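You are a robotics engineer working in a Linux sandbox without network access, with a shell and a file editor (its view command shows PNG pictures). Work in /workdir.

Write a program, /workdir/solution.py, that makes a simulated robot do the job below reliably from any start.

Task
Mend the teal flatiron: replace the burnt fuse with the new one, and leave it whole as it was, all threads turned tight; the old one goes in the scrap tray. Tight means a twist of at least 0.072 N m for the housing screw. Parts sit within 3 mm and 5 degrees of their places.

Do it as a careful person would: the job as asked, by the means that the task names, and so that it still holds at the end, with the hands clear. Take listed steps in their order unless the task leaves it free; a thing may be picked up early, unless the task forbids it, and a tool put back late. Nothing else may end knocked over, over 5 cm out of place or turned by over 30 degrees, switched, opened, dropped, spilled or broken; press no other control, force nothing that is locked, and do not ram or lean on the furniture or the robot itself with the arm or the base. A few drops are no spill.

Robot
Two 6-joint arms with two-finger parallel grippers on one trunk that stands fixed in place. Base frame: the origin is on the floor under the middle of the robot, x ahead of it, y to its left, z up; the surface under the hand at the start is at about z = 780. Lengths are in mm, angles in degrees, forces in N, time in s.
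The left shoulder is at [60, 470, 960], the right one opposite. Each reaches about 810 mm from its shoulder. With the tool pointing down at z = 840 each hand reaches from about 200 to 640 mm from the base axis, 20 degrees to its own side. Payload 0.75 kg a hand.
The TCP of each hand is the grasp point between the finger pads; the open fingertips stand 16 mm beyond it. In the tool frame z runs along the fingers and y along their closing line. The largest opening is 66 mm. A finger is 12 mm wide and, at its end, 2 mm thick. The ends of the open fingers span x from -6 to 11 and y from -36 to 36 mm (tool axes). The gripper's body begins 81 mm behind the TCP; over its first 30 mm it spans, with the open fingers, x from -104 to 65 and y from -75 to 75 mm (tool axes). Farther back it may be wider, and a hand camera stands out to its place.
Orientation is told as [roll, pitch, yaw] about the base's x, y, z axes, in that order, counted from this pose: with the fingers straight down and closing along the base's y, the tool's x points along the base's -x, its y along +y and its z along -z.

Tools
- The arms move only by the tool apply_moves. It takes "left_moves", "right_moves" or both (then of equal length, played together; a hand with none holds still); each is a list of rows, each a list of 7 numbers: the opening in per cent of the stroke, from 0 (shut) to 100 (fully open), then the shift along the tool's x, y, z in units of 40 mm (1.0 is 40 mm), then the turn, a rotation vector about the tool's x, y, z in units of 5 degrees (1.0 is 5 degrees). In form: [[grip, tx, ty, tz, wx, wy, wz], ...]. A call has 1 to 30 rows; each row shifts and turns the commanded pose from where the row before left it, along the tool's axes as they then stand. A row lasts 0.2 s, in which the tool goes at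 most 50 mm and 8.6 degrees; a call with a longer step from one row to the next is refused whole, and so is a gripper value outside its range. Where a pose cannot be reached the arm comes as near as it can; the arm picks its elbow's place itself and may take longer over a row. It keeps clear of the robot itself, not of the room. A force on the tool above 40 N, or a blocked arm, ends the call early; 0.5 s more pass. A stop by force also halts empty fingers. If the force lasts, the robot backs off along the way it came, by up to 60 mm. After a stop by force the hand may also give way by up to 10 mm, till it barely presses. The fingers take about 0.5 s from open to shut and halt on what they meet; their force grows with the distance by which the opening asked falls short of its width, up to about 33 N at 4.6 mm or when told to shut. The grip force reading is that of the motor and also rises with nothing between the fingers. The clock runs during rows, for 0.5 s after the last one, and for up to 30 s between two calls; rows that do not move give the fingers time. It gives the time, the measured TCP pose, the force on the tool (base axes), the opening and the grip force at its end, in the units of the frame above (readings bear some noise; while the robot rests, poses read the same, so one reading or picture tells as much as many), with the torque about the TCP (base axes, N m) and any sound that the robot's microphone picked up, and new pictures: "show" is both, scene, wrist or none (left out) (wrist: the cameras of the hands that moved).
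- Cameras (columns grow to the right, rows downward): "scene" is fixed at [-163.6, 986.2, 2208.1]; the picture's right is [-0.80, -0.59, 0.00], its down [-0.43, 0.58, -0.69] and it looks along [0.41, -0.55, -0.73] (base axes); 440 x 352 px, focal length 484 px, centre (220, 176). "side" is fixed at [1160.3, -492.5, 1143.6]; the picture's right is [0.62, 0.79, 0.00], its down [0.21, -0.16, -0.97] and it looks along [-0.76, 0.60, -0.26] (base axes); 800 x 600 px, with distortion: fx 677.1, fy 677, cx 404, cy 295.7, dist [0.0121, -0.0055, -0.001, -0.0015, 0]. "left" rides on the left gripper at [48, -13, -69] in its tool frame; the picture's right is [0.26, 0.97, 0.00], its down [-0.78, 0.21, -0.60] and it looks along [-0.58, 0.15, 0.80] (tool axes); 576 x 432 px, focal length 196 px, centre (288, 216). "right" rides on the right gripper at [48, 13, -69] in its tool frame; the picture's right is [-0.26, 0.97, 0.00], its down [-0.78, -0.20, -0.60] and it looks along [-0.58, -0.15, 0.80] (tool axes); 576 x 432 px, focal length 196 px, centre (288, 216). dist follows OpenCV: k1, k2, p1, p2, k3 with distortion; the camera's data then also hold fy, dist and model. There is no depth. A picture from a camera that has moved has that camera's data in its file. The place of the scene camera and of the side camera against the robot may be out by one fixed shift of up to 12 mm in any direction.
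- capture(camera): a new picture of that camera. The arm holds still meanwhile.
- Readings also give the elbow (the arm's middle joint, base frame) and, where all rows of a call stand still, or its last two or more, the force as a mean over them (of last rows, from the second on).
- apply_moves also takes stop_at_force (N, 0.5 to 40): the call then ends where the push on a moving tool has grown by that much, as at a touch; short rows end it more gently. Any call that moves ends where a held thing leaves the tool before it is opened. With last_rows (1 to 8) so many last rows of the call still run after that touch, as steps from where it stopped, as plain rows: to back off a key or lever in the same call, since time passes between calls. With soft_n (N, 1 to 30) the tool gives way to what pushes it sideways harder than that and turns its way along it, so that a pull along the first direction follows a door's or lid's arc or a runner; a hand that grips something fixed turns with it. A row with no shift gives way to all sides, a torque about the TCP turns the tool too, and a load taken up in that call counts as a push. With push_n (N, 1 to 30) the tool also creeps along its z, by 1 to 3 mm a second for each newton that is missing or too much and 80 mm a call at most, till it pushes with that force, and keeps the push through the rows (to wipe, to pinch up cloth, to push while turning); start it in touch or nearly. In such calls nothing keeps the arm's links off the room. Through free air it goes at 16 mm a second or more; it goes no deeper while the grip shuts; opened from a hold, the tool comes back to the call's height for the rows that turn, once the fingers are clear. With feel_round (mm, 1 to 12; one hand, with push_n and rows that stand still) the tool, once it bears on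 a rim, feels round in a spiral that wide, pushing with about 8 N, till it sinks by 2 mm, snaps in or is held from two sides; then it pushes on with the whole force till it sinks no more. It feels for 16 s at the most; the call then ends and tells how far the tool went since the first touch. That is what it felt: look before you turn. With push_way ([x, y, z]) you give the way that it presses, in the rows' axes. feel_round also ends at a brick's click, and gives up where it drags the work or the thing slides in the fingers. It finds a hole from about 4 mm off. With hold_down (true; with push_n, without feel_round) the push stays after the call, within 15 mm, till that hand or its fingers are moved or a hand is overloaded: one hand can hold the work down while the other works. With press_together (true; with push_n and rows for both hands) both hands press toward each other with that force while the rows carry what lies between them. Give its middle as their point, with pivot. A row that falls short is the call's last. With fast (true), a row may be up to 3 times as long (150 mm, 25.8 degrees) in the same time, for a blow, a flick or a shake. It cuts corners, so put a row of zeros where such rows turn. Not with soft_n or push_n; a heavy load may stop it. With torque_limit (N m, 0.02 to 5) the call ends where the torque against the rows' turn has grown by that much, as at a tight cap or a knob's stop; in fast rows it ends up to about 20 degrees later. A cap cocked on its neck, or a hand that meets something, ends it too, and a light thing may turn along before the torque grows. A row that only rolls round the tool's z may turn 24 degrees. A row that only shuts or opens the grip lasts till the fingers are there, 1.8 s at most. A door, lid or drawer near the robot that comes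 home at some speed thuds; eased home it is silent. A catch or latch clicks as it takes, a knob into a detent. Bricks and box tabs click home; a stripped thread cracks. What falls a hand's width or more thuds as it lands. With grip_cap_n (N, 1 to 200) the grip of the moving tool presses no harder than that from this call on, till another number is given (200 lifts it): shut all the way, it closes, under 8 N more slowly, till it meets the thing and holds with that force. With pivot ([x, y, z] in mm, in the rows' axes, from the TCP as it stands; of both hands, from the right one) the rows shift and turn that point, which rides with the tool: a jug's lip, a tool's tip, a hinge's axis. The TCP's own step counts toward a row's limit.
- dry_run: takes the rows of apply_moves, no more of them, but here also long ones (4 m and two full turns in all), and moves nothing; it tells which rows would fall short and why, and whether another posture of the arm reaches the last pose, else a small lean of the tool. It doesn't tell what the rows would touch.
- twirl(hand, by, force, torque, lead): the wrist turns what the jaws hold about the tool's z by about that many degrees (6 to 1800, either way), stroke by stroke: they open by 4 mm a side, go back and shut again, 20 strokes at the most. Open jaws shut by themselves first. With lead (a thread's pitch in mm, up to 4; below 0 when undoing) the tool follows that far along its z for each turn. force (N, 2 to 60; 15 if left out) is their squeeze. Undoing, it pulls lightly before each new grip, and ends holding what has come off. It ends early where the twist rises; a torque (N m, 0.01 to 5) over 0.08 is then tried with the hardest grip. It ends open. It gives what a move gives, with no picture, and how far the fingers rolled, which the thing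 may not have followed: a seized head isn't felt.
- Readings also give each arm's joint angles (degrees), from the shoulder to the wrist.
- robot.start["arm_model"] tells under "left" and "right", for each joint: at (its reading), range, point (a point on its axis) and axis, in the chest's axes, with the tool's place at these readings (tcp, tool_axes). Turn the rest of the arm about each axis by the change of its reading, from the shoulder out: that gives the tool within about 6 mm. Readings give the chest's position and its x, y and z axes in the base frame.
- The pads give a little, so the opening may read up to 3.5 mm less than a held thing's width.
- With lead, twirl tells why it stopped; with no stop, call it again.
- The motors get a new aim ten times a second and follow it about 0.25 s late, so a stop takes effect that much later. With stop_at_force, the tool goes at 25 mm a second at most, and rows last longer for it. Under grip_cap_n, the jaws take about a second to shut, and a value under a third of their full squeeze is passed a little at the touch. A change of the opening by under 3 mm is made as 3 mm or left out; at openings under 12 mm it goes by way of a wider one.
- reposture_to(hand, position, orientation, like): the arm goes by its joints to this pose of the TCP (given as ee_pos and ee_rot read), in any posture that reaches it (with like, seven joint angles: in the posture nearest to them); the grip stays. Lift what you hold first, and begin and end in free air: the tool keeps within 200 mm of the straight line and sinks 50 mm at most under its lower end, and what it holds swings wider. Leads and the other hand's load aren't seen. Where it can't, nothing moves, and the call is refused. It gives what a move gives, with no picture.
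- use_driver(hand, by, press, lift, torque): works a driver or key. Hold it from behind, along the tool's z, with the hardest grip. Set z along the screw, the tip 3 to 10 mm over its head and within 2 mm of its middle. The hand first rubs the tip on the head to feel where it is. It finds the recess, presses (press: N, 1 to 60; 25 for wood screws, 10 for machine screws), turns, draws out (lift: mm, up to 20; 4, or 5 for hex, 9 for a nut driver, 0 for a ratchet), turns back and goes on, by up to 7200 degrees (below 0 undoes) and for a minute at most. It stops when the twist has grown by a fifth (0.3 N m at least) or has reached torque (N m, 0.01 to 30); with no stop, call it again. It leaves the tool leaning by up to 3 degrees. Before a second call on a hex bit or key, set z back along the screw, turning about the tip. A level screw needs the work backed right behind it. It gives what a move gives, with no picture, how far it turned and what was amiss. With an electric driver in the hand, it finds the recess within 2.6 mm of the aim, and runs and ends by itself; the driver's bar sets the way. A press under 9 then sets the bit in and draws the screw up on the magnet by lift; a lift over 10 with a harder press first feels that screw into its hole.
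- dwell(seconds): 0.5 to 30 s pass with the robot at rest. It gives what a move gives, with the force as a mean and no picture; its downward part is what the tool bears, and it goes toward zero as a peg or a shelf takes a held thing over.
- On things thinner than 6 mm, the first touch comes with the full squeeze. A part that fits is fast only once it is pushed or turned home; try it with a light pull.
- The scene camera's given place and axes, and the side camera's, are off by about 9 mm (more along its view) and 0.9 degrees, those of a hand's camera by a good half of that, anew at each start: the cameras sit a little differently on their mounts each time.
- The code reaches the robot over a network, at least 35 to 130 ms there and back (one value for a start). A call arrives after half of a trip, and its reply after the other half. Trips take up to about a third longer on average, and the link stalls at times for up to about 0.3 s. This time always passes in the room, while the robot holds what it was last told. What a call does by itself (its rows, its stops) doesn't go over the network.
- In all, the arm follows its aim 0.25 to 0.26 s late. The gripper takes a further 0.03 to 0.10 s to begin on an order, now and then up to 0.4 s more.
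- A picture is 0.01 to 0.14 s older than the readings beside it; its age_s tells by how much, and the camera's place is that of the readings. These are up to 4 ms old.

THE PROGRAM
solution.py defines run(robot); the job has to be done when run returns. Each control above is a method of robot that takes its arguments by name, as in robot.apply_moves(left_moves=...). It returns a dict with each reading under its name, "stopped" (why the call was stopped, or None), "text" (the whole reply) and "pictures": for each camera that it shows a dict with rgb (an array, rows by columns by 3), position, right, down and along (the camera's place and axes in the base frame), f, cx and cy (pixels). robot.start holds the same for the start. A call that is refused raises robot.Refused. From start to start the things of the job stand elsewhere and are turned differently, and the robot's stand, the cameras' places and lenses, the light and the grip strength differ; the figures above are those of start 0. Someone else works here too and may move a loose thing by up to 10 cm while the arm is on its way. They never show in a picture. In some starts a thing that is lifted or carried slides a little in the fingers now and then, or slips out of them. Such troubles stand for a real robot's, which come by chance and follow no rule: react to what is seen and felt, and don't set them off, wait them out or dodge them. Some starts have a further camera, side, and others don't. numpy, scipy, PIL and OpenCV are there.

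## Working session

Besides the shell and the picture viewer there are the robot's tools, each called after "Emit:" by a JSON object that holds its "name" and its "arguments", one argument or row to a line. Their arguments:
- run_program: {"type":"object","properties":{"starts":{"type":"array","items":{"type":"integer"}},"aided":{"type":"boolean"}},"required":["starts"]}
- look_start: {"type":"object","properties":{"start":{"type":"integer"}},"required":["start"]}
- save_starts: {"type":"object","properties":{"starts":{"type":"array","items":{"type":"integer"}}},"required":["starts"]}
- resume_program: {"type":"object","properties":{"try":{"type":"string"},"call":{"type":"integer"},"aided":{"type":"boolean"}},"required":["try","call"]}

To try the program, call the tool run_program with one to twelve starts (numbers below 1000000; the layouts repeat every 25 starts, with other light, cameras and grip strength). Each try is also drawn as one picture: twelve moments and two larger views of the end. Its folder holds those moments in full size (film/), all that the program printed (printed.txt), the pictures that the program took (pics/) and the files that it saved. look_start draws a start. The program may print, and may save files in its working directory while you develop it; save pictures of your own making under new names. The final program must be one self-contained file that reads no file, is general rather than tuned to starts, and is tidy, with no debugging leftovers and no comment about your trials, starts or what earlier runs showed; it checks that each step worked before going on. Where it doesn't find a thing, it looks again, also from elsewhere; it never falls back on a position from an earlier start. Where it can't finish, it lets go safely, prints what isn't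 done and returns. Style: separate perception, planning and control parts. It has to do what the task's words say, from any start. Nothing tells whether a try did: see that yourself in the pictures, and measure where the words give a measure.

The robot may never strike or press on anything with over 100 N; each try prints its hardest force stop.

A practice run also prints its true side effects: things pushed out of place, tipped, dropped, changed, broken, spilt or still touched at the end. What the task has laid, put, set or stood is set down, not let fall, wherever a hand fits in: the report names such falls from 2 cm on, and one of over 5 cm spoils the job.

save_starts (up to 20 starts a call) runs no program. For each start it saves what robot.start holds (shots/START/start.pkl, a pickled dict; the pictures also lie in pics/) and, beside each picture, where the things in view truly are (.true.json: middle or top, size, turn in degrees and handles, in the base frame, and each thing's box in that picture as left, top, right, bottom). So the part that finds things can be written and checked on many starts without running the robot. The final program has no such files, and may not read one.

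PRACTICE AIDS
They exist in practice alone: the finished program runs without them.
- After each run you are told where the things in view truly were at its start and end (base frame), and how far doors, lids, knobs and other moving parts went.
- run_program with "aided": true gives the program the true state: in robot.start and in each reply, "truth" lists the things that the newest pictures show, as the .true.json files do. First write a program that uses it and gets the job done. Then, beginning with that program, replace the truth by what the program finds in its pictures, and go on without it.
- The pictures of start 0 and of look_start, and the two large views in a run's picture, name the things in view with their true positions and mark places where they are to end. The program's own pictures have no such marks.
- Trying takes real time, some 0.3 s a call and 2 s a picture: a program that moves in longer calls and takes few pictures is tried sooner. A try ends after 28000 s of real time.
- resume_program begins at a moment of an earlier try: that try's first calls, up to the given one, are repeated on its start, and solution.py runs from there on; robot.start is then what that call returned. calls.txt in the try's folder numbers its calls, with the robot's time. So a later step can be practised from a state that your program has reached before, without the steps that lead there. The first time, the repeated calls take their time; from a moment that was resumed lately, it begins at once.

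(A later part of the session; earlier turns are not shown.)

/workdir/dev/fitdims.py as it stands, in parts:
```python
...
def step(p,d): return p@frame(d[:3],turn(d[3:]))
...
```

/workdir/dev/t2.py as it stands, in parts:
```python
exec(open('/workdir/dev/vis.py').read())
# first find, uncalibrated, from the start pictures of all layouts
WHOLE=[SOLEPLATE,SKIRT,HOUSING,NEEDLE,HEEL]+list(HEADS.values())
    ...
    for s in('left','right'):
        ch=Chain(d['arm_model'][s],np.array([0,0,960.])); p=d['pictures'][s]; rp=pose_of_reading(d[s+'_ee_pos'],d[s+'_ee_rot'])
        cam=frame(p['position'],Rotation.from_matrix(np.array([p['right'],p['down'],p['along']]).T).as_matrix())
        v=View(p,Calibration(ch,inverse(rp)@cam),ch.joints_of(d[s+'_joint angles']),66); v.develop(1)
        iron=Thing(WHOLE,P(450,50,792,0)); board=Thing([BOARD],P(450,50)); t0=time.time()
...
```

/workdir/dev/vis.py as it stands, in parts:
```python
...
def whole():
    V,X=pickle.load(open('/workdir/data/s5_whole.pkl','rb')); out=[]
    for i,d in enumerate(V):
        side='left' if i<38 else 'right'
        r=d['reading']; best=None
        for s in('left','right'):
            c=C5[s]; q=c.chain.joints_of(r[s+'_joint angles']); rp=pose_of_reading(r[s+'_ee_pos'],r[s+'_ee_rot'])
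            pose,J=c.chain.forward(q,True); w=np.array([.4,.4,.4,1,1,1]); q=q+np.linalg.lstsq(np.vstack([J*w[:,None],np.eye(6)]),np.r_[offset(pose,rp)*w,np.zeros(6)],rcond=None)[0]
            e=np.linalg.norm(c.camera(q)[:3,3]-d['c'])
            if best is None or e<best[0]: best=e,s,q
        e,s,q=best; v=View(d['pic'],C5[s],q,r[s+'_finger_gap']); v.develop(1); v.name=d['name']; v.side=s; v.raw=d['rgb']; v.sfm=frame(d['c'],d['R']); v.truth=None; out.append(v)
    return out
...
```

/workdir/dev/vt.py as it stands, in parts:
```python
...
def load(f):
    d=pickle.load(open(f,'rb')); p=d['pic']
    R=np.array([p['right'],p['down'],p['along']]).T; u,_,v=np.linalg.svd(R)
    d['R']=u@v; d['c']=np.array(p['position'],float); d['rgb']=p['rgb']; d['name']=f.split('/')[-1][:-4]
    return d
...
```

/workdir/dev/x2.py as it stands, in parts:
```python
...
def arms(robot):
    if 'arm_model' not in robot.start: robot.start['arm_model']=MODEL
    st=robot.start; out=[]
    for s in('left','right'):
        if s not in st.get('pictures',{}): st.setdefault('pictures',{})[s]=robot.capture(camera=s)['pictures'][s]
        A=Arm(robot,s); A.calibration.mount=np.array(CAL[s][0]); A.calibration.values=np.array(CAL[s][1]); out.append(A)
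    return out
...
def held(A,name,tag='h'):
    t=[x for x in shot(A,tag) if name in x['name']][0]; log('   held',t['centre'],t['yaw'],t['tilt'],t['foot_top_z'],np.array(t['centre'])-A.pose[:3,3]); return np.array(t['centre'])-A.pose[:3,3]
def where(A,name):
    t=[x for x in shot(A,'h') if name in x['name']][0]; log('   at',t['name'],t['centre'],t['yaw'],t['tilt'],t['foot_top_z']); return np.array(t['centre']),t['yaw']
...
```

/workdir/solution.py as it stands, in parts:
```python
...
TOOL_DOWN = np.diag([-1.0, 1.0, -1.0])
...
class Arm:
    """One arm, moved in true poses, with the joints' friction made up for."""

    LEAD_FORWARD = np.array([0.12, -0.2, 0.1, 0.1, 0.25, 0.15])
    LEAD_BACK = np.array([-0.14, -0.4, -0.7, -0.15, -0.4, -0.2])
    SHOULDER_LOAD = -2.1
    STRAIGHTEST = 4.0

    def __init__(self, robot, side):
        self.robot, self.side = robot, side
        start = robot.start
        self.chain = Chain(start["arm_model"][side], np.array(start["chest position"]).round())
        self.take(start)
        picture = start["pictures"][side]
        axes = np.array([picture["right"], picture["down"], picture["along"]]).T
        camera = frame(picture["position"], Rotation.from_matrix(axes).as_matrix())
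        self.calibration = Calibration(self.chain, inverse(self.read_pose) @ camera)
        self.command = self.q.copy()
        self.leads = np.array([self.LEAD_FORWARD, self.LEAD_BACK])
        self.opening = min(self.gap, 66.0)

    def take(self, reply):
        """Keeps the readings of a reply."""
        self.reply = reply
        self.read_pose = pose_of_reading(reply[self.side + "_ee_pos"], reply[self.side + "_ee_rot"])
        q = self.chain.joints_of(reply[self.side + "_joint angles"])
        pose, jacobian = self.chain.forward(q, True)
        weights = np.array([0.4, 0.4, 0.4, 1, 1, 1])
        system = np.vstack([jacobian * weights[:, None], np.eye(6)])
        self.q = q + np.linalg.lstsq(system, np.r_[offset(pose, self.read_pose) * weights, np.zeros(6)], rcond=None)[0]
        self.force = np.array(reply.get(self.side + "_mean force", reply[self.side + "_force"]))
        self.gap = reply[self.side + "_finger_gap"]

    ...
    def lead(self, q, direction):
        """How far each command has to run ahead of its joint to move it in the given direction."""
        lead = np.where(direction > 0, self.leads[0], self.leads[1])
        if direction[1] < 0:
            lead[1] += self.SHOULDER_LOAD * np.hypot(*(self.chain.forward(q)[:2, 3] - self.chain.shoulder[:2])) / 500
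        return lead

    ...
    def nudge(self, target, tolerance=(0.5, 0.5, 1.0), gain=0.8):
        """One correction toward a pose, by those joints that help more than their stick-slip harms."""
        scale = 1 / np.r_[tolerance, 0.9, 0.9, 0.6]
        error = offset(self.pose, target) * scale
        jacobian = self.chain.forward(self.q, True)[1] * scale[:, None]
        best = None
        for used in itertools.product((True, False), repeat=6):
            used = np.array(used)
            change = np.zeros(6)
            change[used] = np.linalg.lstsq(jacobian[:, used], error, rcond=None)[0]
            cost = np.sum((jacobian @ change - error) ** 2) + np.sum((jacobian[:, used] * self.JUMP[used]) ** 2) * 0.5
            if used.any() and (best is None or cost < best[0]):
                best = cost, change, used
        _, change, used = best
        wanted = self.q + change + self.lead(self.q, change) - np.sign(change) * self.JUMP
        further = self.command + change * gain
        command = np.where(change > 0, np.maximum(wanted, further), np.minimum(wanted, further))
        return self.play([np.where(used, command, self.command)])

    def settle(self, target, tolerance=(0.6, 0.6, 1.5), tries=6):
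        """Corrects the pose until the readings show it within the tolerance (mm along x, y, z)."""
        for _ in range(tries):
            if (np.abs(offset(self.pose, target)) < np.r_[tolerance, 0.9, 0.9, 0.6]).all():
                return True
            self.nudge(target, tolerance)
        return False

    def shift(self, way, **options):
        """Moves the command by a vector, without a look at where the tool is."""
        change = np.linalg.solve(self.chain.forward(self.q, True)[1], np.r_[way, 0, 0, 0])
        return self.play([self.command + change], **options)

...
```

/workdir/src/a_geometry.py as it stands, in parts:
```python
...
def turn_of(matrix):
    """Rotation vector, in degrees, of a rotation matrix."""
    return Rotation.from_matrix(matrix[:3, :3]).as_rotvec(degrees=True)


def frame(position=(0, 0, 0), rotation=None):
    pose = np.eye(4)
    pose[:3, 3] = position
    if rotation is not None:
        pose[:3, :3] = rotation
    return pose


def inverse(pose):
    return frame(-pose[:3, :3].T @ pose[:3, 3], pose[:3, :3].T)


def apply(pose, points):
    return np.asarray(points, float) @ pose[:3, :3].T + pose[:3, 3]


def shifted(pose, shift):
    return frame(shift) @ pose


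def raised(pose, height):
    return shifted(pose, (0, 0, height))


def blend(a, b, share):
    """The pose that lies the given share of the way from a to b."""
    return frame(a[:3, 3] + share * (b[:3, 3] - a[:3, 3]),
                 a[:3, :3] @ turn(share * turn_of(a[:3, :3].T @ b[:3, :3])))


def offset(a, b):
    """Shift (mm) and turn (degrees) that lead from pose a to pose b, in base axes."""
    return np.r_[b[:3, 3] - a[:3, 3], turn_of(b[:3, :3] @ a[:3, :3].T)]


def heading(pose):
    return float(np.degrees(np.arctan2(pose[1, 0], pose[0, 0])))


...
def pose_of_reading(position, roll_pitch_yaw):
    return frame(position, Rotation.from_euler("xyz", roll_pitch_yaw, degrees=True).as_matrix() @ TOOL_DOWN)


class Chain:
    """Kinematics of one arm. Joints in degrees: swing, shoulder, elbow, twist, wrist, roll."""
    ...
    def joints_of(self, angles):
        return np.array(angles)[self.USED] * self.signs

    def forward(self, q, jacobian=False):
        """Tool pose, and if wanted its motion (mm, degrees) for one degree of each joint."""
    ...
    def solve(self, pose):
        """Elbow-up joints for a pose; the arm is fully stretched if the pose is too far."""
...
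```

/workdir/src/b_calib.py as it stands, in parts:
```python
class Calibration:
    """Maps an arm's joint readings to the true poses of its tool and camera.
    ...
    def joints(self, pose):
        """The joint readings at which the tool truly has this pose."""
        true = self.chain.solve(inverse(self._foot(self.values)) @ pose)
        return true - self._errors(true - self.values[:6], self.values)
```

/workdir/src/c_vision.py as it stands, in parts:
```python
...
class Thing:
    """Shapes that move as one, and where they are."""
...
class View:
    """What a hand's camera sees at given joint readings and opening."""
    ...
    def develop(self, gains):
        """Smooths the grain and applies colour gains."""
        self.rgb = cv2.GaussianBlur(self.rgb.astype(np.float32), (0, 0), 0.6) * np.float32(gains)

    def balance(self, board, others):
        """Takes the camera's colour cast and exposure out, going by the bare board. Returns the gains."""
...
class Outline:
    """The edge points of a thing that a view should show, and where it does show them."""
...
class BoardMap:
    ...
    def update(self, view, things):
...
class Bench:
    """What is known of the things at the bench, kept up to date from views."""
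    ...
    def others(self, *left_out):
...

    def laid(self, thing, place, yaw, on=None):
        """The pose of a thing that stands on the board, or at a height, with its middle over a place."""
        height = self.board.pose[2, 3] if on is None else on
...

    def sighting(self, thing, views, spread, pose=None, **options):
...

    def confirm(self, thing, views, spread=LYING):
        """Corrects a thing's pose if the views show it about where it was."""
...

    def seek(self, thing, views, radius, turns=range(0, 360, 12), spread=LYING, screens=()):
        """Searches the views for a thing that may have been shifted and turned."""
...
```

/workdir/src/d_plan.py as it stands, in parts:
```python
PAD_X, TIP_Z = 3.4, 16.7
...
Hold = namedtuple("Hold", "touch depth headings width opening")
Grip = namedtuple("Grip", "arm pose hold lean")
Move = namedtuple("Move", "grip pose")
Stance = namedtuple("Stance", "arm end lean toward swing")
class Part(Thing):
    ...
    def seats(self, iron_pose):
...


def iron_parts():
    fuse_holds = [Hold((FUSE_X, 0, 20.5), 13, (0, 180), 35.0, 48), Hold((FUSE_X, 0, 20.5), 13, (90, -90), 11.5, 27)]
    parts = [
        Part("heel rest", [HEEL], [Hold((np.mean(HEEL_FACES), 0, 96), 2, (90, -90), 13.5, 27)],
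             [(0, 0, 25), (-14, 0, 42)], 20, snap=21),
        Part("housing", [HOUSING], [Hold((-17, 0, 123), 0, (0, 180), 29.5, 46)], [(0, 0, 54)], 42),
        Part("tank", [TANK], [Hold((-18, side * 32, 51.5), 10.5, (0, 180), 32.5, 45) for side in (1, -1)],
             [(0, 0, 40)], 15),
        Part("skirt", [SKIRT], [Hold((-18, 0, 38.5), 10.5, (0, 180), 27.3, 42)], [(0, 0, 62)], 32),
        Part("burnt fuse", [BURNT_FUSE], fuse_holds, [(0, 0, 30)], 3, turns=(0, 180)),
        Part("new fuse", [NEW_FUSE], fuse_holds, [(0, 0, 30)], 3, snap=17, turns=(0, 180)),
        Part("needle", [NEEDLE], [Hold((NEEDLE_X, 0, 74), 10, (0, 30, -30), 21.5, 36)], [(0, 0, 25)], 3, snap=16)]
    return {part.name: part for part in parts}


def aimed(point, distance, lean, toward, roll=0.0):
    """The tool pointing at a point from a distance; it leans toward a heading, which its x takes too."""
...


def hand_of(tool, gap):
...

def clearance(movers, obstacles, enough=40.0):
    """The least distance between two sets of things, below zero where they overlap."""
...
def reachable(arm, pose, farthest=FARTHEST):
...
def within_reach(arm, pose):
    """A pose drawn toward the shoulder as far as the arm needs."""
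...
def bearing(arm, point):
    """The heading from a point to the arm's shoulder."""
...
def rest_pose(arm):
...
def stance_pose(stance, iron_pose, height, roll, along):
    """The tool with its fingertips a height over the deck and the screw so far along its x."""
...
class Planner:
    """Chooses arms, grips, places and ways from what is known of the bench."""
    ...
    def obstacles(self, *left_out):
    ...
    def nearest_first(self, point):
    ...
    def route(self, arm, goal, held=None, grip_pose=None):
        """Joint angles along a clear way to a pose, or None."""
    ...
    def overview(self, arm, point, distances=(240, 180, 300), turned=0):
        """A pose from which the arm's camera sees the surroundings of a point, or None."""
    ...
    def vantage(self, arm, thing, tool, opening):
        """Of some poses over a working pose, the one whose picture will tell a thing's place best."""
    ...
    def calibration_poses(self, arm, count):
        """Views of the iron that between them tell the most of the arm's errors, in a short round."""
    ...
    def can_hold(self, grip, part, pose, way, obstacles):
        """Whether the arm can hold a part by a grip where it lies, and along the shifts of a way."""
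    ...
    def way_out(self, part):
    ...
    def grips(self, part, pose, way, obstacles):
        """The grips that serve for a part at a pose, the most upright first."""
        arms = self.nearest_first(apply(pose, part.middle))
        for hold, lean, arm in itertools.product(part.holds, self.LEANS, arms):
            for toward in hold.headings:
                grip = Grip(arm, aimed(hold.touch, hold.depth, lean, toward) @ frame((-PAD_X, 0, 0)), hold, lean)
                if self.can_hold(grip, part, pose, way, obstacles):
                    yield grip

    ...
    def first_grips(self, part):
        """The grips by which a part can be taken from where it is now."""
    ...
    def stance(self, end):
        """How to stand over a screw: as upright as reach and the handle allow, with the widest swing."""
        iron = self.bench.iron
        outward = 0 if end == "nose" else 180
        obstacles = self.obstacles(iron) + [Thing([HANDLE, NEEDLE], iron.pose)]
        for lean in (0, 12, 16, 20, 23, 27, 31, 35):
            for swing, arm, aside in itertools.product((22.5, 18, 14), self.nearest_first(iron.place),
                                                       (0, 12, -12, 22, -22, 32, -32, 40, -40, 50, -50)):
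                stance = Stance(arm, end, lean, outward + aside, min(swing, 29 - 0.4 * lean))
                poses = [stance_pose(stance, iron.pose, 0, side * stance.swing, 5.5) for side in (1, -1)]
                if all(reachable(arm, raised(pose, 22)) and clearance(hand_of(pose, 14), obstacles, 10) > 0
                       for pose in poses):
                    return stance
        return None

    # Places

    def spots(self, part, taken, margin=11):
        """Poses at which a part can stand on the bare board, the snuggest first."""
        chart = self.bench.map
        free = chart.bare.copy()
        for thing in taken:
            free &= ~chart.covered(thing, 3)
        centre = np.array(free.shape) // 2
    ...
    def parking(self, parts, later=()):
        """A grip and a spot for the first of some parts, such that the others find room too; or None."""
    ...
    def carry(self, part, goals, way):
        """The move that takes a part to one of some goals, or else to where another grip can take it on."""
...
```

```bash
cd /workdir; python3 - <<'E'
s=open('/workdir/src/d_plan.py').read()
i=s.index("        for lean in (0, 12, 16, 20, 23, 27, 31, 35):"); j=s.index("    # Places")
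s=s[:i]+'''        options = itertools.product((0, 6, 12, 16, 20, 23, 27, 31, 35), (22.5, 18, 14),
                                    (0, 12, -12, 22, -22, 32, -32, 40, -40, 50, -50))
        for lean, swing, aside in sorted(options, key=lambda o: o[0] - 0.9 * o[1] + 0.05 * abs(o[2])):
            for arm in self.nearest_first(apply(iron.pose, (SCREWS[end], 0, 0))):
                stance = Stance(arm, end, lean, outward + aside, min(swing, 29 - 0.4 * lean))
                poses = [stance_pose(stance, iron.pose, 0, side * stance.swing, 4.5) for side in (1, -1)]
                if all(reachable(arm, raised(pose, 20)) and clearance(hand_of(pose, 14), obstacles, 10) > 4.3
                       for pose in poses):
                    return stance
        return None

'''+s[j:]
open('/workdir/src/d_plan.py','w').write(s)
E
cat > src/e_arm.py <<'E'


class Mishap(Exception):
    """A step did not work out. It may at another try, after a new look."""


class Stuck(Exception):
    """The job cannot go on."""


class Arm:
    """One arm, moved in true poses, with the joints' friction made up for."""

    LEADS = np.array([[0.12, -0.2, 0.1, 0.1, 0.25, 0.15], [-0.14, -0.4, -0.7, -0.15, -0.4, -0.2]])
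    JUMP = np.array([0.04, 0.1, 0.15, 0.12, 0.12, 0.15])
    SHOULDER_LOAD = -2.1
    STRAIGHTEST = 4.0
    STROKE = 66.0

    def __init__(self, robot, side):
        self.robot, self.side = robot, side
        start = robot.start
        self.chain = Chain(start["arm_model"][side], np.array(start["chest position"]).round())
        self.sounds = ""
        self.take(start)
        self.picture = start["pictures"][side]
        axes = np.array([self.picture["right"], self.picture["down"], self.picture["along"]]).T
        camera = frame(self.picture["position"], Rotation.from_matrix(axes).as_matrix())
        self.calibration = Calibration(self.chain, inverse(self.read_pose) @ camera)
        self.gains = np.ones(3)
        self.command = self.q.copy()
        self.opening = min(self.gap, self.STROKE)

    def take(self, reply):
        """Keeps the readings of a reply."""
        self.reply = reply
        self.read_pose = pose_of_reading(reply[self.side + "_ee_pos"], reply[self.side + "_ee_rot"])
        q = self.chain.joints_of(reply[self.side + "_joint angles"])
        pose, jacobian = self.chain.forward(q, True)
        weights = np.array([0.4, 0.4, 0.4, 1, 1, 1])
        system = np.vstack([jacobian * weights[:, None], np.eye(6)])
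        self.q = q + np.linalg.lstsq(system, np.r_[offset(pose, self.read_pose) * weights, np.zeros(6)], rcond=None)[0]
        self.force = np.array(reply.get(self.side + "_mean force", reply[self.side + "_force"]))
        self.gap = reply[self.side + "_finger_gap"]
        self.sounds += "".join(line for line in reply["text"].splitlines() if "heard" in line)

    @property
    def pose(self):
        return self.calibration.tool(self.q)

    def view(self):
        self.picture = self.robot.capture(camera=self.side)["pictures"][self.side]
        view = View(self.picture, self.calibration, self.q.copy(), self.gap)
        view.develop(self.gains)
        return view

    def lead(self, q, direction):
        """How far each command has to run ahead of its joint to move it in the given direction."""
        lead = np.where(direction > 0, self.LEADS[0], self.LEADS[1])
        if direction[1] < 0:
            lead[1] += self.SHOULDER_LOAD * np.hypot(*(self.chain.forward(q)[:2, 3] - self.chain.shoulder[:2])) / 500
        return lead

    def resync(self):
        """Makes the robot's commanded pose the one kept here, with no joint pulling."""
        self.command = self.q + (self.lead(self.q, -np.ones(6)) + self.LEADS[0]) / 2
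        pose = self.chain.forward(self.command)
        angles = Rotation.from_matrix(pose[:3, :3] @ TOOL_DOWN).as_euler("xyz", degrees=True)
        try:
            self.take(self.robot.reposture_to(hand=self.side, position=pose[:3, 3].tolist(),
                                              orientation=angles.tolist(), like=self.reply[self.side + "_joint angles"]))
        except self.robot.Refused:
            self.command = self.q.copy()

    def send(self, rows, **options):
        """Sends rows of opening (mm), shift (mm) and turn (degrees). Returns why the robot stopped early, or None."""
        rows = (np.array(rows, float) / np.r_[self.STROKE / 100, 40, 40, 40, 5, 5, 5]).round(7).tolist()
        for first in range(0, len(rows), 30):
            self.take(self.robot.apply_moves(**{self.side + "_moves": rows[first:first + 30]}, **options))
            if self.reply["stopped"]:
                self.command = self.q.copy()
                return self.reply["stopped"]
        return None

    def play(self, commands, rest=1, **options):
        """Sends joint commands, one a row, and some rows at rest."""
        poses = [self.chain.forward(self.command)]
        for command in commands:
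            self.command = command.copy()
            self.command[2] = max(command[2], self.chain.crank + self.STRAIGHTEST)
            last, pose = poses[-1], self.chain.forward(self.command)
            gap = offset(last, pose)
            pieces = int(max(np.linalg.norm(gap[:3]) / 48, np.linalg.norm(gap[3:]) / 8.4)) + 1
            poses += [blend(last, pose, (i + 1) / pieces) for i in range(pieces)]
        steps = [inverse(a) @ b for a, b in zip(poses, poses[1:])] + [np.eye(4)] * rest
        return self.send([np.r_[self.opening, step[:3, 3], turn_of(step)] for step in steps], **options)

    def follow(self, path):
        """Moves through joint angles, one set a row."""
        commands, lead, turned_at = [], self.command - self.q, self.q.copy()
        for q in path:
            moving = np.abs(q - turned_at) > 0.06
            lead = np.where(moving, self.lead(q, q - turned_at), lead)
            turned_at = np.where(moving, q, turned_at)
            commands.append(q + lead)
        return self.play(commands)

    def line(self, target, step=20.0):
        """Moves straight to a pose, by so many mm a row."""
        start = self.pose
        gap = offset(start, target)
        count = int(max(np.linalg.norm(gap[:3]) / step, np.linalg.norm(gap[3:]) / 7.0)) + 1
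        return self.follow([self.calibration.joints(blend(start, target, (i + 1) / count)) for i in range(count)])

    def nudge(self, target, tolerance=(0.5, 0.5, 1.0)):
        """One correction toward a pose, by those joints that help more than their stick-slip harms."""
        scale = 1 / np.r_[tolerance, 0.9, 0.9, 0.6]
        error = offset(self.pose, target) * scale
        jacobian = self.chain.forward(self.q, True)[1] * scale[:, None]
        best = None
        for used in itertools.product((True, False), repeat=6):
            used = np.array(used)
            change = np.zeros(6)
            change[used] = np.linalg.lstsq(jacobian[:, used], error, rcond=None)[0]
            cost = np.sum((jacobian @ change - error) ** 2) + np.sum((jacobian[:, used] * self.JUMP[used]) ** 2) * 0.5
            if used.any() and (best is None or cost < best[0]):
                best = cost, change, used
        _, change, used = best
        wanted = self.q + change + self.lead(self.q, change) - np.sign(change) * self.JUMP
        further = self.command + change * 0.8
        command = np.where(change > 0, np.maximum(wanted, further), np.minimum(wanted, further))
        return self.play([np.where(used, command, self.command)])

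    def settle(self, target, tolerance=(0.5, 0.5, 1.5), tries=6):
        """Corrects the pose until the readings show it within the tolerance (mm along x, y, z)."""
        for _ in range(tries):
            if (np.abs(offset(self.pose, target)) < np.r_[tolerance, 0.9, 0.9, 0.6]).all() or self.force[2] > 12:
                break
            self.nudge(target, tolerance)

    def shift(self, way, rest=1):
        """Moves the command by a vector, without a look at where the tool is."""
        change = np.linalg.solve(self.chain.forward(self.q, True)[1], np.r_[way, 0, 0, 0])
        return self.play([self.command + change], rest)

    def relax(self):
        """Puts the command where friction holds every joint still."""
        self.play([self.q + (self.lead(self.q, -np.ones(6)) + self.LEADS[0]) / 2], rest=0)

    def sink(self, target, beyond=0.0, step=3.0, bearing=5.0):
        """Goes down to a pose, or beyond it, in short steps and well centred, until the hand bears on something.

        Returns the height over the pose at which it ends, and whether it bears.
        """
        forces = []
        for _ in range(60):
            height = self.pose[2, 3] - target[2, 3]
            if height < 0.7 - beyond:
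                break
            stopped = self.nudge(raised(target, max(height - step, -beyond)))
            forces.append(self.force[2])
            if stopped or forces[-1] > min(np.median(forces[:3]), 2.0) + bearing:
                return self.pose[2, 3] - target[2, 3], True
        return self.pose[2, 3] - target[2, 3], False

    def grip(self, opening, rest=2):
        self.opening = opening
        return self.play([], rest)

    def press(self, force):
        """Pushes straight down for a moment. The command is not known after that, until a resync."""
        self.send([np.r_[self.opening, np.zeros(6)]] * 8, push_n=force, push_way=(-self.pose[2, :3]).tolist())
        self.command = self.q.copy()

    def strokes(self, count, angle, opening, **options):
        """Opens, rolls back, shuts and rolls on by an angle, so many times; ends shut."""
        def rows(grip, roll):
            pieces = max(2, int(np.ceil(abs(roll) / 23)))
            return [[grip, 0, 0, 0, 0, 0, share] for share in [0] + [roll / pieces] * pieces + [0]]
        self.opening = 0.0
        return self.send((rows(opening, -angle) + rows(0, angle)) * count, **options)
E
cat > src/f_job.py <<'E'


class Job:
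    """The steps of the repair."""

    TRIES = 5
    PITCH, FREE_RISE = 0.8, 5.0

    def __init__(self, robot):
        self.arms = [Arm(robot, side) for side in ("left", "right")]
        self.parts = iron_parts()
        whole = [SOLEPLATE, BURNT_FUSE, SKIRT, TANK, HOUSING, *HEADS.values(), NEEDLE, HEEL]
        self.bench = Bench(Thing(whole, frame((430, 60, 790))))
        self.iron, self.tray = self.bench.iron, Thing([TRAY], np.eye(4))
        self.planner = Planner(self.bench, self.arms)
        self.at_work = list(self.arms)
        self.held = self.grip = None

    def steps(self):
        heel, housing, tank, skirt, old, new, needle = self.parts.values()
        return [
            ("find the iron, the new fuse and the scrap tray", self.survey),
            ("take the heel rest off", lambda: self.take_off(heel, [housing, tank, skirt])),
            ("undo the rear screw", lambda: self.undo("rear")),
            ("undo the nose screw", lambda: self.undo("nose")),
            ("free the needle", lambda: self.free_needle(needle)),
            ("take the housing off", lambda: self.take_off(housing, [tank, skirt])),
            ("take the tank off", lambda: self.take_off(tank, [skirt])),
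            ("take the skirt off", lambda: self.take_off(skirt, [])),
            ("put the burnt fuse in the scrap tray", lambda: self.scrap(old)),
            ("fit the new fuse", lambda: self.put_on(new)),
            ("put the skirt on", lambda: self.put_on(skirt)),
            ("put the tank on", lambda: self.put_on(tank)),
            ("put the housing on", lambda: self.put_on(housing)),
            ("turn the nose screw tight", lambda: self.do_up("nose")),
            ("turn the rear screw tight", lambda: self.do_up("rear")),
            ("push the needle home", lambda: self.seat_needle(needle)),
            ("put the heel rest on", lambda: self.put_on(heel))]

    def run(self):
        steps = self.steps()
        try:
            while steps:
                self.attempt(steps[0][1])
                steps.pop(0)
        except (Stuck, self.arms[0].robot.Refused) as trouble:
            print("Stopped:", trouble)
            print("Not done:", "; ".join(name for name, _ in steps))
        try:
            self.let_go()
            self.use(None)
        except (Mishap, Stuck) as trouble:
            print("The hands are not at rest:", trouble)

    def attempt(self, step):
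        for tries_left in range(self.TRIES)[::-1]:
            try:
                self.let_go()
                return step()
            except Mishap as mishap:
                if not tries_left:
                    raise Stuck(mishap)

    # Moving

    def use(self, arm):
        """Sends every other arm to rest."""
        for other in [other for other in self.at_work if other is not arm]:
            self.travel(other, rest_pose(other))
            self.at_work.remove(other)
        if arm and arm not in self.at_work:
            self.at_work.append(arm)

    def travel(self, arm, goal):
        carrying = self.held and self.grip.arm is arm
        path = self.planner.route(arm, goal, *((self.held, self.grip.pose) if carrying else ()))
        if path is None:
            raise Mishap("no clear way for the %s hand" % arm.side)
        self.check(arm, arm.follow(path))

    def check(self, arm, stopped=None):
        """Makes sure that a move went through and that what is carried is still there."""
        if self.held and self.grip.arm is arm:
            self.held.pose = arm.pose @ inverse(self.grip.pose)
            if arm.gap < self.grip.hold.width - 4:
                self.lost()
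        if stopped:
            arm.resync()
            raise Mishap(stopped)

    def lost(self):
        part, arm = self.held, self.grip.arm
        self.held = None
        part.pose = self.bench.laid(part, part.place, heading(part.pose))
        arm.resync()
        raise Mishap("the %s slipped from the fingers" % part.name)

    def back_off(self, arm, height=45):
        self.check(arm, arm.line(within_reach(arm, raised(arm.pose, height)), 12))

    # Looking

    def look(self, arm, pose=None):
        if pose is not None:
            self.use(arm)
            self.travel(arm, pose)
        view = arm.view()
        arm.gains = arm.gains * view.balance(self.bench.board, self.bench.others())
        self.bench.map.update(view, self.bench.others())
        return view

    def overviews(self, points):
        """Views from above of one point after another."""
        for point, turned in points:
            for arm in self.planner.nearest_first(point):
                pose = self.planner.overview(arm, point, turned=turned)
                if pose is not None:
                    arm.opening = arm.STROKE
                    yield self.look(arm, pose)
                    break

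    def search(self, thing, near=None):
        """Looks for a thing round a place and then all over the board."""
        spots = [apply(self.bench.board.pose, (x, -60, 0)) for x in (-120, -270, 30, 170, 300)]
        points = [(point, turned) for turned in (0, 70, -70) for point in ([] if near is None else [near])]
        points += [(point, turned) for turned in (0, 70) for point in spots]
        for (point, _), view in ((entry, view) for entry in points for view in self.overviews([entry])):
            probe = thing.pose
            thing.pose = self.bench.laid(thing, point, heading(probe))
            if self.bench.seek(thing, [view], 170):
                return
            thing.pose = probe
        raise Stuck("a thing of the job is nowhere to be seen")

    def locate(self, thing, arm, tool, opening):
        """Looks at a thing from over the pose at which the hand is to work on it."""
        before, arm.opening = thing.pose, opening
        pose = self.planner.vantage(arm, thing, tool, opening)
        if pose is None:
            raise Mishap("no place to look from")
        view = self.look(arm, pose)
        if not (self.bench.confirm(thing, [view]) or self.bench.seek(thing, [view], 40, range(-24, 25, 8))):
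            self.search(thing, thing.place)
            raise Mishap("a thing was not where it had been")
        if np.linalg.norm(thing.place - apply(before, thing.middle)) > 9 or abs(offset(before, thing.pose)[5]) > 7:
            raise Mishap("a thing has moved")

    def survey(self):
        for arm in self.arms:
            arm.resync()
        self.find_iron()
        views = [view for arm in self.at_work + [arm for arm in self.arms if arm not in self.at_work]
                 for view in self.calibrate(arm)]
        self.bench.map.bare[:] = False
        for view in views:
            self.bench.map.update(view, [self.iron])
        self.bench.loose = []
        for thing in (self.tray, self.parts["new fuse"]):
            self.search(thing)
            self.bench.loose.append(thing)

    def find_iron(self):
        for x, y in ((430, 90), (430, -90), (450, 300), (450, -300), (560, 120), (560, -120), (300, 0)):
            point = np.array([x, y, 800.0])
            arm = self.planner.nearest_first(point)[0]
            self.use(arm)
            self.iron.pose = self.bench.board.pose = frame((x, y, 790))
            for radius in (220, 70):
                pose = within_reach(arm, aimed(point, 270, 22, bearing(arm, point)))
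                self.check(arm, arm.line(pose, 30))
                if not self.bench.seek(self.iron, [arm.view()], radius, spread=Bench.UNSURE):
                    break
                point = self.iron.place * (1, 1, 0) + (0, 0, 800)
                self.iron.pose = self.bench.laid(self.iron, point, heading(self.iron.pose))
            else:
                self.bench.board.pose = self.iron.pose
                return
        raise Stuck("the iron is nowhere to be seen")

    def calibrate(self, arm):
        """Learns an arm's errors from views of the iron, the board and its own fingers."""
        first = not any(other.calibration.values.any() for other in self.arms)
        board, iron, views, found = self.bench.board, self.iron, [], []
        free = (15, 15, 8, 0.01, 0.01, 4) if first else (0.01,) * 6
        for k, pose in enumerate(self.planner.calibration_poses(arm, 8)):
            arm.opening = (66.0, 36.0, 66.0, 16.0)[k % 4]
            view, known = self.look(arm, pose), iron.pose
            if self.bench.seek(iron, [view], 50, (-6, 0, 6), Bench.UNSURE):
                views.append(view)
                found += self.bench.sighting(iron, [view], Bench.UNSURE, reaches=(3, 2)).outlines
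                iron.pose = known
                calibrate(arm.calibration, [found], [], [iron], [free], 30)
                calibrate(arm.calibration, [found], [], [iron], [free], 3)
                board.pose = iron.pose if first else board.pose
        if len(views) < 5:
            raise Mishap("too few views of the iron")
        for reach, finger_reach in ((8, 14), (6, 10), (4, 6), (3, 4), (2, 3), (2, 2)):
            outlines = [[Outline(view, thing, [other] + view.fingers).search(reach) for view in views]
                        for thing, other in ((iron, board), (board, iron))]
            fingers = [(Outline(view, view.fingers[k], [view.fingers[1 - k]]).search(finger_reach), k)
                       for view in views for k in (0, 1)]
            calibrate(arm.calibration, outlines, fingers, [iron, board], [free, free], 0.5 * finger_reach)
            if first:
                board.pose = raised(board.pose, iron.pose[2, 3] - board.pose[2, 3])
        if self.bench.sighting(iron, views, (0.01,) * 6, reaches=(2,)).quality < 0.6:
            raise Mishap("the views of the iron do not agree")
        return views

    # Taking and putting

    def pick(self, part, grip):
        """Grips a part where it lies or sits and lifts it clear."""
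        arm, hold, seated = grip.arm, grip.hold, part not in self.bench.loose
        thing = self.iron if seated else part
        self.locate(thing, arm, thing.pose @ grip.pose, hold.opening)
        tool = thing.pose @ grip.pose
        self.close_on(arm, tool, hold)
        way = self.planner.way_out(part) if seated else self.planner.LIFT
        if seated:
            part.pose = self.iron.pose
            self.iron.shapes = [shape for shape in self.iron.shapes if shape not in part.shapes]
            self.bench.loose.append(part)
        self.held, self.grip = part, grip
        start = arm.pose
        for shift in way:
            self.check(arm, arm.line(shifted(start, shift), 4 if seated else 8))

    def close_on(self, arm, tool, hold):
        self.check(arm, arm.line(raised(tool, 30)))
        self.check(arm, arm.line(raised(tool, 18), 6))
        arm.settle(raised(tool, 18), (0.7, 0.7, 3))
        height, _ = arm.sink(tool, step=6)
        if height < 2.5:
            arm.settle(tool, (0.5, 0.5, 1.2), 4)
            arm.grip(0, 3)
            if abs(arm.gap - hold.width) < 2.5:
                return
            arm.grip(hold.opening)
        self.back_off(arm)
        raise Mishap("the fingers did not get hold")

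    def weigh_up(self):
        """Measures how the held part lies in the fingers. Returns the view."""
        part, grip = self.held, self.grip
        self.check(grip.arm)
        view = self.look(grip.arm)
        closing = np.abs(grip.pose[:3, 1])
        spread = np.r_[3 - 2.3 * closing, 2 + 4 * closing]
        for scale, reaches in ((1, (8, 5, 3, 2)), (2.5, (20, 14, 9, 5, 3, 2))):
            seen = self.bench.sighting(part, [view], spread * scale, reaches=reaches, pivot=np.array(grip.hold.touch))
            if seen.quality > 0.5:
                part.pose = seen.pose
                self.grip = grip._replace(pose=inverse(seen.pose) @ view.tool)
                break
        return view

    def release(self):
        """Opens the fingers, draws the hand up and leaves the part where the hand had it."""
        part, grip, arm = self.held, self.grip, self.grip.arm
        self.check(arm)
        self.held = None
        arm.grip(grip.hold.opening, 3)
        arm.shift((0, 0, 12), 0)
        arm.resync()
        self.back_off(arm, 33)

    def set_down(self, pose):
        """Stands the held part at a pose on the board or in the tray."""
        part, arm = self.held, self.grip.arm
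        self.travel(arm, within_reach(arm, raised(pose, 48) @ self.grip.pose))
        self.weigh_up()
        tool = self.tool_for(pose)
        self.check(arm, arm.line(raised(tool, 16), 8))
        height, _ = arm.sink(tool, beyond=2.0, step=5, bearing=4)
        if height > 7:
            self.back_off(arm)
            raise Mishap("the spot for the %s is taken" % part.name)
        grip = self.grip
        self.release()
        part.pose = pose
        self.locate(part, arm, tool, grip.hold.opening)

    def tool_for(self, pose):
        """The tool's pose that brings the held part to a pose, or to its place if the arm cannot turn it so."""
        tool = pose @ self.grip.pose
        if reachable(self.grip.arm, raised(tool, 15), 604):
            return tool
        touch = np.array(self.grip.hold.touch)
        return pose @ frame(touch) @ frame(rotation=self.grip.rotation) @ frame(-apply(inverse(self.grip.pose), touch))

    def let_go(self):
        """Stands what the hand still holds on the nearest free spot."""
        if self.held:
            part, grip = self.held, self.grip
            self.back_off(grip.arm, 20)
            spots = self.planner.spots(part, self.bench.others(part))
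            for pose in sorted(spots, key=lambda spot: np.linalg.norm(offset(part.pose, spot))):
                if self.planner.can_hold(grip, part, pose, self.planner.LIFT, self.planner.obstacles(part)):
                    return self.set_down(pose)
            raise Stuck("no room to set the %s down" % part.name)

    def take_off(self, part, next_parts):
        if part in self.bench.loose:
            grip = self.any_grip(part)
            return self.locate(part, grip.arm, part.pose @ grip.pose, grip.hold.opening)
        later = [self.parts["burnt fuse"], self.parts["new fuse"]]
        move = self.planner.parking([part] + next_parts, later)
        if move:
            list(self.overviews([(apply(move.pose, part.middle), 0)]))
            move = self.planner.parking([part] + next_parts, later)
        if not move:
            list(self.overviews([(apply(self.bench.board.pose, (x, -60, 0)), 0) for x in (-250, 0, 250)]))
            raise Mishap("no room for the " + part.name)
        self.pick(part, move.grip)
        self.set_down(move.pose)

    def any_grip(self, part):
        grips = self.planner.first_grips(part)
        if not grips:
            raise Stuck("the %s is out of reach" % part.name)
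        return grips[0]

    def bring(self, part, goals, way):
        """Gets a part into a grip that reaches one of its goals, by way of the board if need be."""
        for _ in range(3):
            move, direct = self.planner.carry(part, goals, way)
            if move is None:
                raise Mishap("no grip takes the %s to its place" % part.name)
            self.pick(part, move.grip)
            if direct:
                return move.pose
            self.set_down(move.pose)
        raise Mishap("the %s does not get within reach" % part.name)

    def scrap(self, fuse):
        for view in self.overviews([(self.tray.place, 0)]):
            if not self.bench.confirm(self.tray, [view], (8, 8, 0.7, 0.3, 0.3, 6)):
                self.search(self.tray, self.tray.place)
        floor = self.tray.pose[2, 3] + TRAY_FLOOR
        goals = [self.bench.laid(fuse, self.tray.place, heading(self.tray.pose) + yaw, floor) for yaw in range(0, 360, 30)]
        self.set_down(self.bring(fuse, goals, self.planner.LIFT))

    def put_on(self, part):
        way = self.planner.way_out(part)
        turned = inverse(self.iron.pose) @ self.bring(part, part.seats(self.iron.pose), way)
        arm = self.grip.arm
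        self.travel(arm, shifted(self.iron.pose @ turned, way[-1] + (0, 0, 6)) @ self.grip.pose)
        for aside in spiral(13):
            view = self.weigh_up()
            seen = self.bench.sighting(self.iron, [view], (1.5, 1.5, 0.5, 0.2, 0.2, 1))
            if seen.quality > 0.55 and seen.count > 60:
                self.iron.pose = seen.pose
            tool = self.tool_for(shifted(self.iron.pose @ turned, aside))
            if self.insert(part, tool):
                break
            self.check(arm, arm.line(raised(tool, part.mouth + 8), 5))
        else:
            raise Mishap("the %s does not go in" % part.name)
        opening = self.grip.hold.opening
        self.release()
        self.bench.loose.remove(part)
        self.iron.shapes += part.shapes
        self.iron.pose = self.iron.pose
        self.locate(self.iron, arm, tool, opening)

    def insert(self, part, tool):
        """Lowers the held part into its seat. Returns whether it went home."""
        arm = self.grip.arm
        over = raised(tool, part.mouth + 5)
        self.check(arm, arm.line(over, 6))
        arm.settle(over, (0.4, 0.4, 2))
        arm.sounds = ""
        height, bears = arm.sink(tool, beyond=4.0, bearing=6)
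        self.check(arm)
        if height > 3.5 or not bears:
            return False
        for force in (part.snap, part.snap + 6) if part.snap else ():
            if "snap" not in arm.sounds:
                arm.press(force)
        if part.snap and "snap" not in arm.sounds:
            arm.shift((0, 0, 6))
            arm.resync()
            return False
        return True

    # The needle

    def free_needle(self, needle):
        grip = self.any_grip(needle)
        arm = grip.arm
        self.locate(self.iron, arm, self.iron.pose @ grip.pose, grip.hold.opening)
        tool = self.iron.pose @ grip.pose
        self.close_on(arm, tool, grip.hold)
        arm.line(raised(tool, 8), 2)
        arm.sink(raised(tool, 3))
        arm.grip(grip.hold.opening)
        self.back_off(arm)
        self.iron.shapes = [LOOSE_NEEDLE if shape is NEEDLE else shape for shape in self.iron.shapes]
        self.parts["housing"].shapes = [HOUSING, LOOSE_NEEDLE]

    def seat_needle(self, needle):
        self.iron.shapes = [NEEDLE if shape is LOOSE_NEEDLE else shape for shape in self.iron.shapes]
        grip = self.any_grip(needle)
        arm = grip.arm
        self.locate(self.iron, arm, self.iron.pose @ grip.pose, 20)
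        top = apply(self.iron.pose, (NEEDLE_X, 0, NEEDLE.high[2]))
        tool = frame(top, (self.iron.pose @ grip.pose)[:3, :3]) @ frame((-PAD_X, 0, -TIP_Z))
        arm.opening = 6.0
        self.check(arm, arm.line(raised(tool, 14), 10))
        arm.settle(raised(tool, 14), (0.8, 0.8, 3))
        arm.sounds = ""
        height, _ = arm.sink(tool, beyond=4.0)
        for force in (needle.snap, needle.snap + 6, needle.snap + 12):
            if height < 6 and "snap" not in arm.sounds:
                arm.press(force)
        arm.shift((0, 0, 15), 0)
        arm.resync()
        self.back_off(arm, 30)
        if "snap" not in arm.sounds:
            raise Mishap("the needle does not snap home")

    # The screws

    def stand_over(self, end):
        stance = self.planner.stance(end)
        if stance is None:
            raise Stuck("the %s screw is out of reach" % end)
        arm = stance.arm
        self.locate(self.iron, arm, stance_pose(stance, self.iron.pose, 0, 0, 3), 22)
        for height in (22, 12):
            self.check(arm, arm.line(stance_pose(stance, self.iron.pose, height, 0, 3), 12))
        self.recheck(arm)
        return stance

    def recheck(self, arm):
        if not self.bench.confirm(self.iron, [self.look(arm)], (1.5, 1.5, 0.4, 0.2, 0.2, 1)):
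            self.back_off(arm, 25)
            raise Mishap("the iron is not where it was")

    def ready(self, stance, height, roll, along):
        """Brings the open fingers round the screw's head."""
        arm, tool = stance.arm, stance_pose(stance, self.iron.pose, height, roll, along)
        if arm.pose[2, 3] > tool[2, 3] + 6:
            arm.settle(raised(tool, arm.pose[2, 3] - tool[2, 3]), (0.6, 0.6, 3))
        else:
            self.check(arm, arm.line(raised(tool, 3)))
        if arm.sink(raised(tool, 0.5))[0] > 3:
            self.back_off(arm, 25)
            raise Mishap("the fingers met something over the screw")
        arm.settle(tool, (0.45, 0.45, 0.8), 5)

    def gripped(self, arm):
        return 6 < arm.gap < 10

    def wrench(self, stance, sense, count):
        """Short, strong strokes, with the fingertips borne down on the deck so that they cannot ride up."""
        arm, along, done = stance.arm, 4 + 0.05 * stance.lean, 0
        for _ in range(2 * count):
            self.ready(stance, 0.8, 12 * sense, along)
            for _ in range(4):
                if arm.force[2] < 3.5:
                    arm.shift((0, 0, -1.5), 0)
            self.check(arm, arm.strokes(2, 24 * sense, 14))
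            done += self.gripped(arm)
            arm.grip(14, 1)
            if done == count:
                return
            if done % 2 == 0:
                self.recheck(arm)
        raise Mishap("the fingers do not get the %s screw" % stance.end)

    def spin(self, stance, sense, turns, rise):
        """Long, quick strokes, for so many turns of the fingers, on a screw that stands so far out."""
        arm, done, missed = stance.arm, 0.0, 0
        while done < turns:
            out = np.clip(rise - sense * done * self.PITCH * (1 if sense > 0 else 0.7), 0, self.FREE_RISE)
            self.ready(stance, 1.0 + min(0.5 * out, 1.5), stance.swing * sense, 2.5 + 0.1 * stance.lean)
            arm.relax()
            for _ in range(3):
                self.check(arm, arm.strokes(3, 2 * stance.swing * sense, 14))
                if not self.gripped(arm):
                    missed += 1
                    break
                done += 6 * stance.swing / 360
            arm.grip(14, 1)
            if missed > 6:
                self.back_off(arm, 25)
                raise Mishap("the fingers do not get the %s screw" % stance.end)
            self.recheck(arm)

    def undo(self, end):
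        stance = self.stand_over(end)
        self.iron.shapes = [shape for shape in self.iron.shapes if shape is not HEADS[end]]
        self.wrench(stance, -1, 4)
        self.spin(stance, -1, 8.0, 0.0)
        self.back_off(stance.arm, 25)

    def do_up(self, end):
        stance = self.stand_over(end)
        self.spin(stance, 1, 8.5, self.FREE_RISE)
        self.wrench(stance, 1, 5)
        self.iron.shapes.append(HEADS[end])
        self.back_off(stance.arm, 25)


def spiral(count):
    """Small shifts to try, the nearest first."""
    yield np.zeros(3)
    for k in range(count - 1):
        angle = 2.4 * k
        yield 0.75 * np.sqrt(k) * np.array([np.cos(angle), np.sin(angle), 0])


def run(robot):
    Job(robot).run()
E
python3 - <<'E'
s=open('/workdir/src/d_plan.py').read()
s=s.replace('Grip = namedtuple("Grip", "arm pose hold lean")','Grip = namedtuple("Grip", "arm pose hold lean rotation")')
s=s.replace('''                grip = Grip(arm, aimed(hold.touch, hold.depth, lean, toward) @ frame((-PAD_X, 0, 0)), hold, lean)
''','''                tool = aimed(hold.touch, hold.depth, lean, toward) @ frame((-PAD_X, 0, 0))
                grip = Grip(arm, tool, hold, lean, tool[:3, :3])
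''')
open('/workdir/src/d_plan.py','w').write(s)
E
grep -n "heard" -r runs/052_start5/log.txt | head -3; python3 - <<'E'
import pickle
d=pickle.load(open('/workdir/runs/052_start5/h.pkl','rb')); print(d['reading']['text']); print({k:v for k,v in d['reading'].items() if k!='text'}.keys())
import json; print(json.load(open('/workdir/shots/5/pics/000_right.true.json')).keys())
E
ls /workdir/shots/5/pics; cat /workdir/runs/053_start5/printed.txt | head
```

```text
61:push_n 20 t 116.0 [357.    0.3 884.8]  F [-1.6  1.2 19.8] T [0.28, 0.22, 0.01] gap 13.7 20.4  ['heard: snap']
62:## 20 [ 0.3 -1.9 -1.3] [-1.6  1.2 19.8] ['heard: snap'] (array([0., 0., 0.]), 0.0, 1, [354.0, 134.0, 874.0])
time_s: 119.0
left_ee_pos: [353.7, -0.8, 886.4]
left_ee_rot: [-0.6, -0.8, -0.4]
left_force: [-0.3, -0.2, -0.1]
left_mean force: [-0.16, 0.15, 0.13]
left_ft_torque: [-0.02, 0.03, -0.01]
left_finger_gap: 29.4
left_finger_force: 0.0
left_joint angles: [58.2, 45.1, 0.0, 53.2, -0.3, 80.7, 57.8]
left_elbow: [194.1, 253.9, 1129.0]
right_ee_pos: [240.5, -302.8, 1040.4]
right_ee_rot: [0.5, 3.3, -3.4]
right_force: [0.1, 0.5, 0.8]
right_mean force: [0.3, 0.17, 0.04]
right_ft_torque: [-0.03, 0.03, -0.02]
right_finger_gap: 66.1
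right_finger_force: 0.0
right_joint angles: [40.6, -19.9, 0.0, 114.2, 2.7, 87.7, 43.9]
right_elbow: [25.1, -500.0, 1261.9]
left joints allow a turn about the tool's z of: [230.0, -110.0]
chest position: [0.2, 0.0, 960.0]
chest axes: [[1.0, 0.0, 0.0], [0.0, 1.0, 0.0], [0.0, 0.0, 1.0]]
dict_keys(['stopped', 'time_s', 'left_ee_pos', 'left_ee_rot', 'left_force', 'left_mean force', 'left_ft_torque', 'left_finger_gap', 'left_finger_force', 'left_joint angles', 'left_elbow', 'right_ee_pos', 'right_ee_rot', 'right_force', 'right_mean force', 'right_ft_torque', 'right_finger_gap', 'right_finger_force', 'right_joint angles', 'right_elbow', "left joints allow a turn about the tool's z of", 'chest position', 'chest axes', 'truth'])
dict_keys(['time_s', 'things'])
000_left.json
000_left.png
000_left.true.json
000_right.json
000_right.png
000_right.true.json
000_scene.json
000_scene.png
000_scene.true.json
000_side.json
000_side.png
000_side.true.json
```

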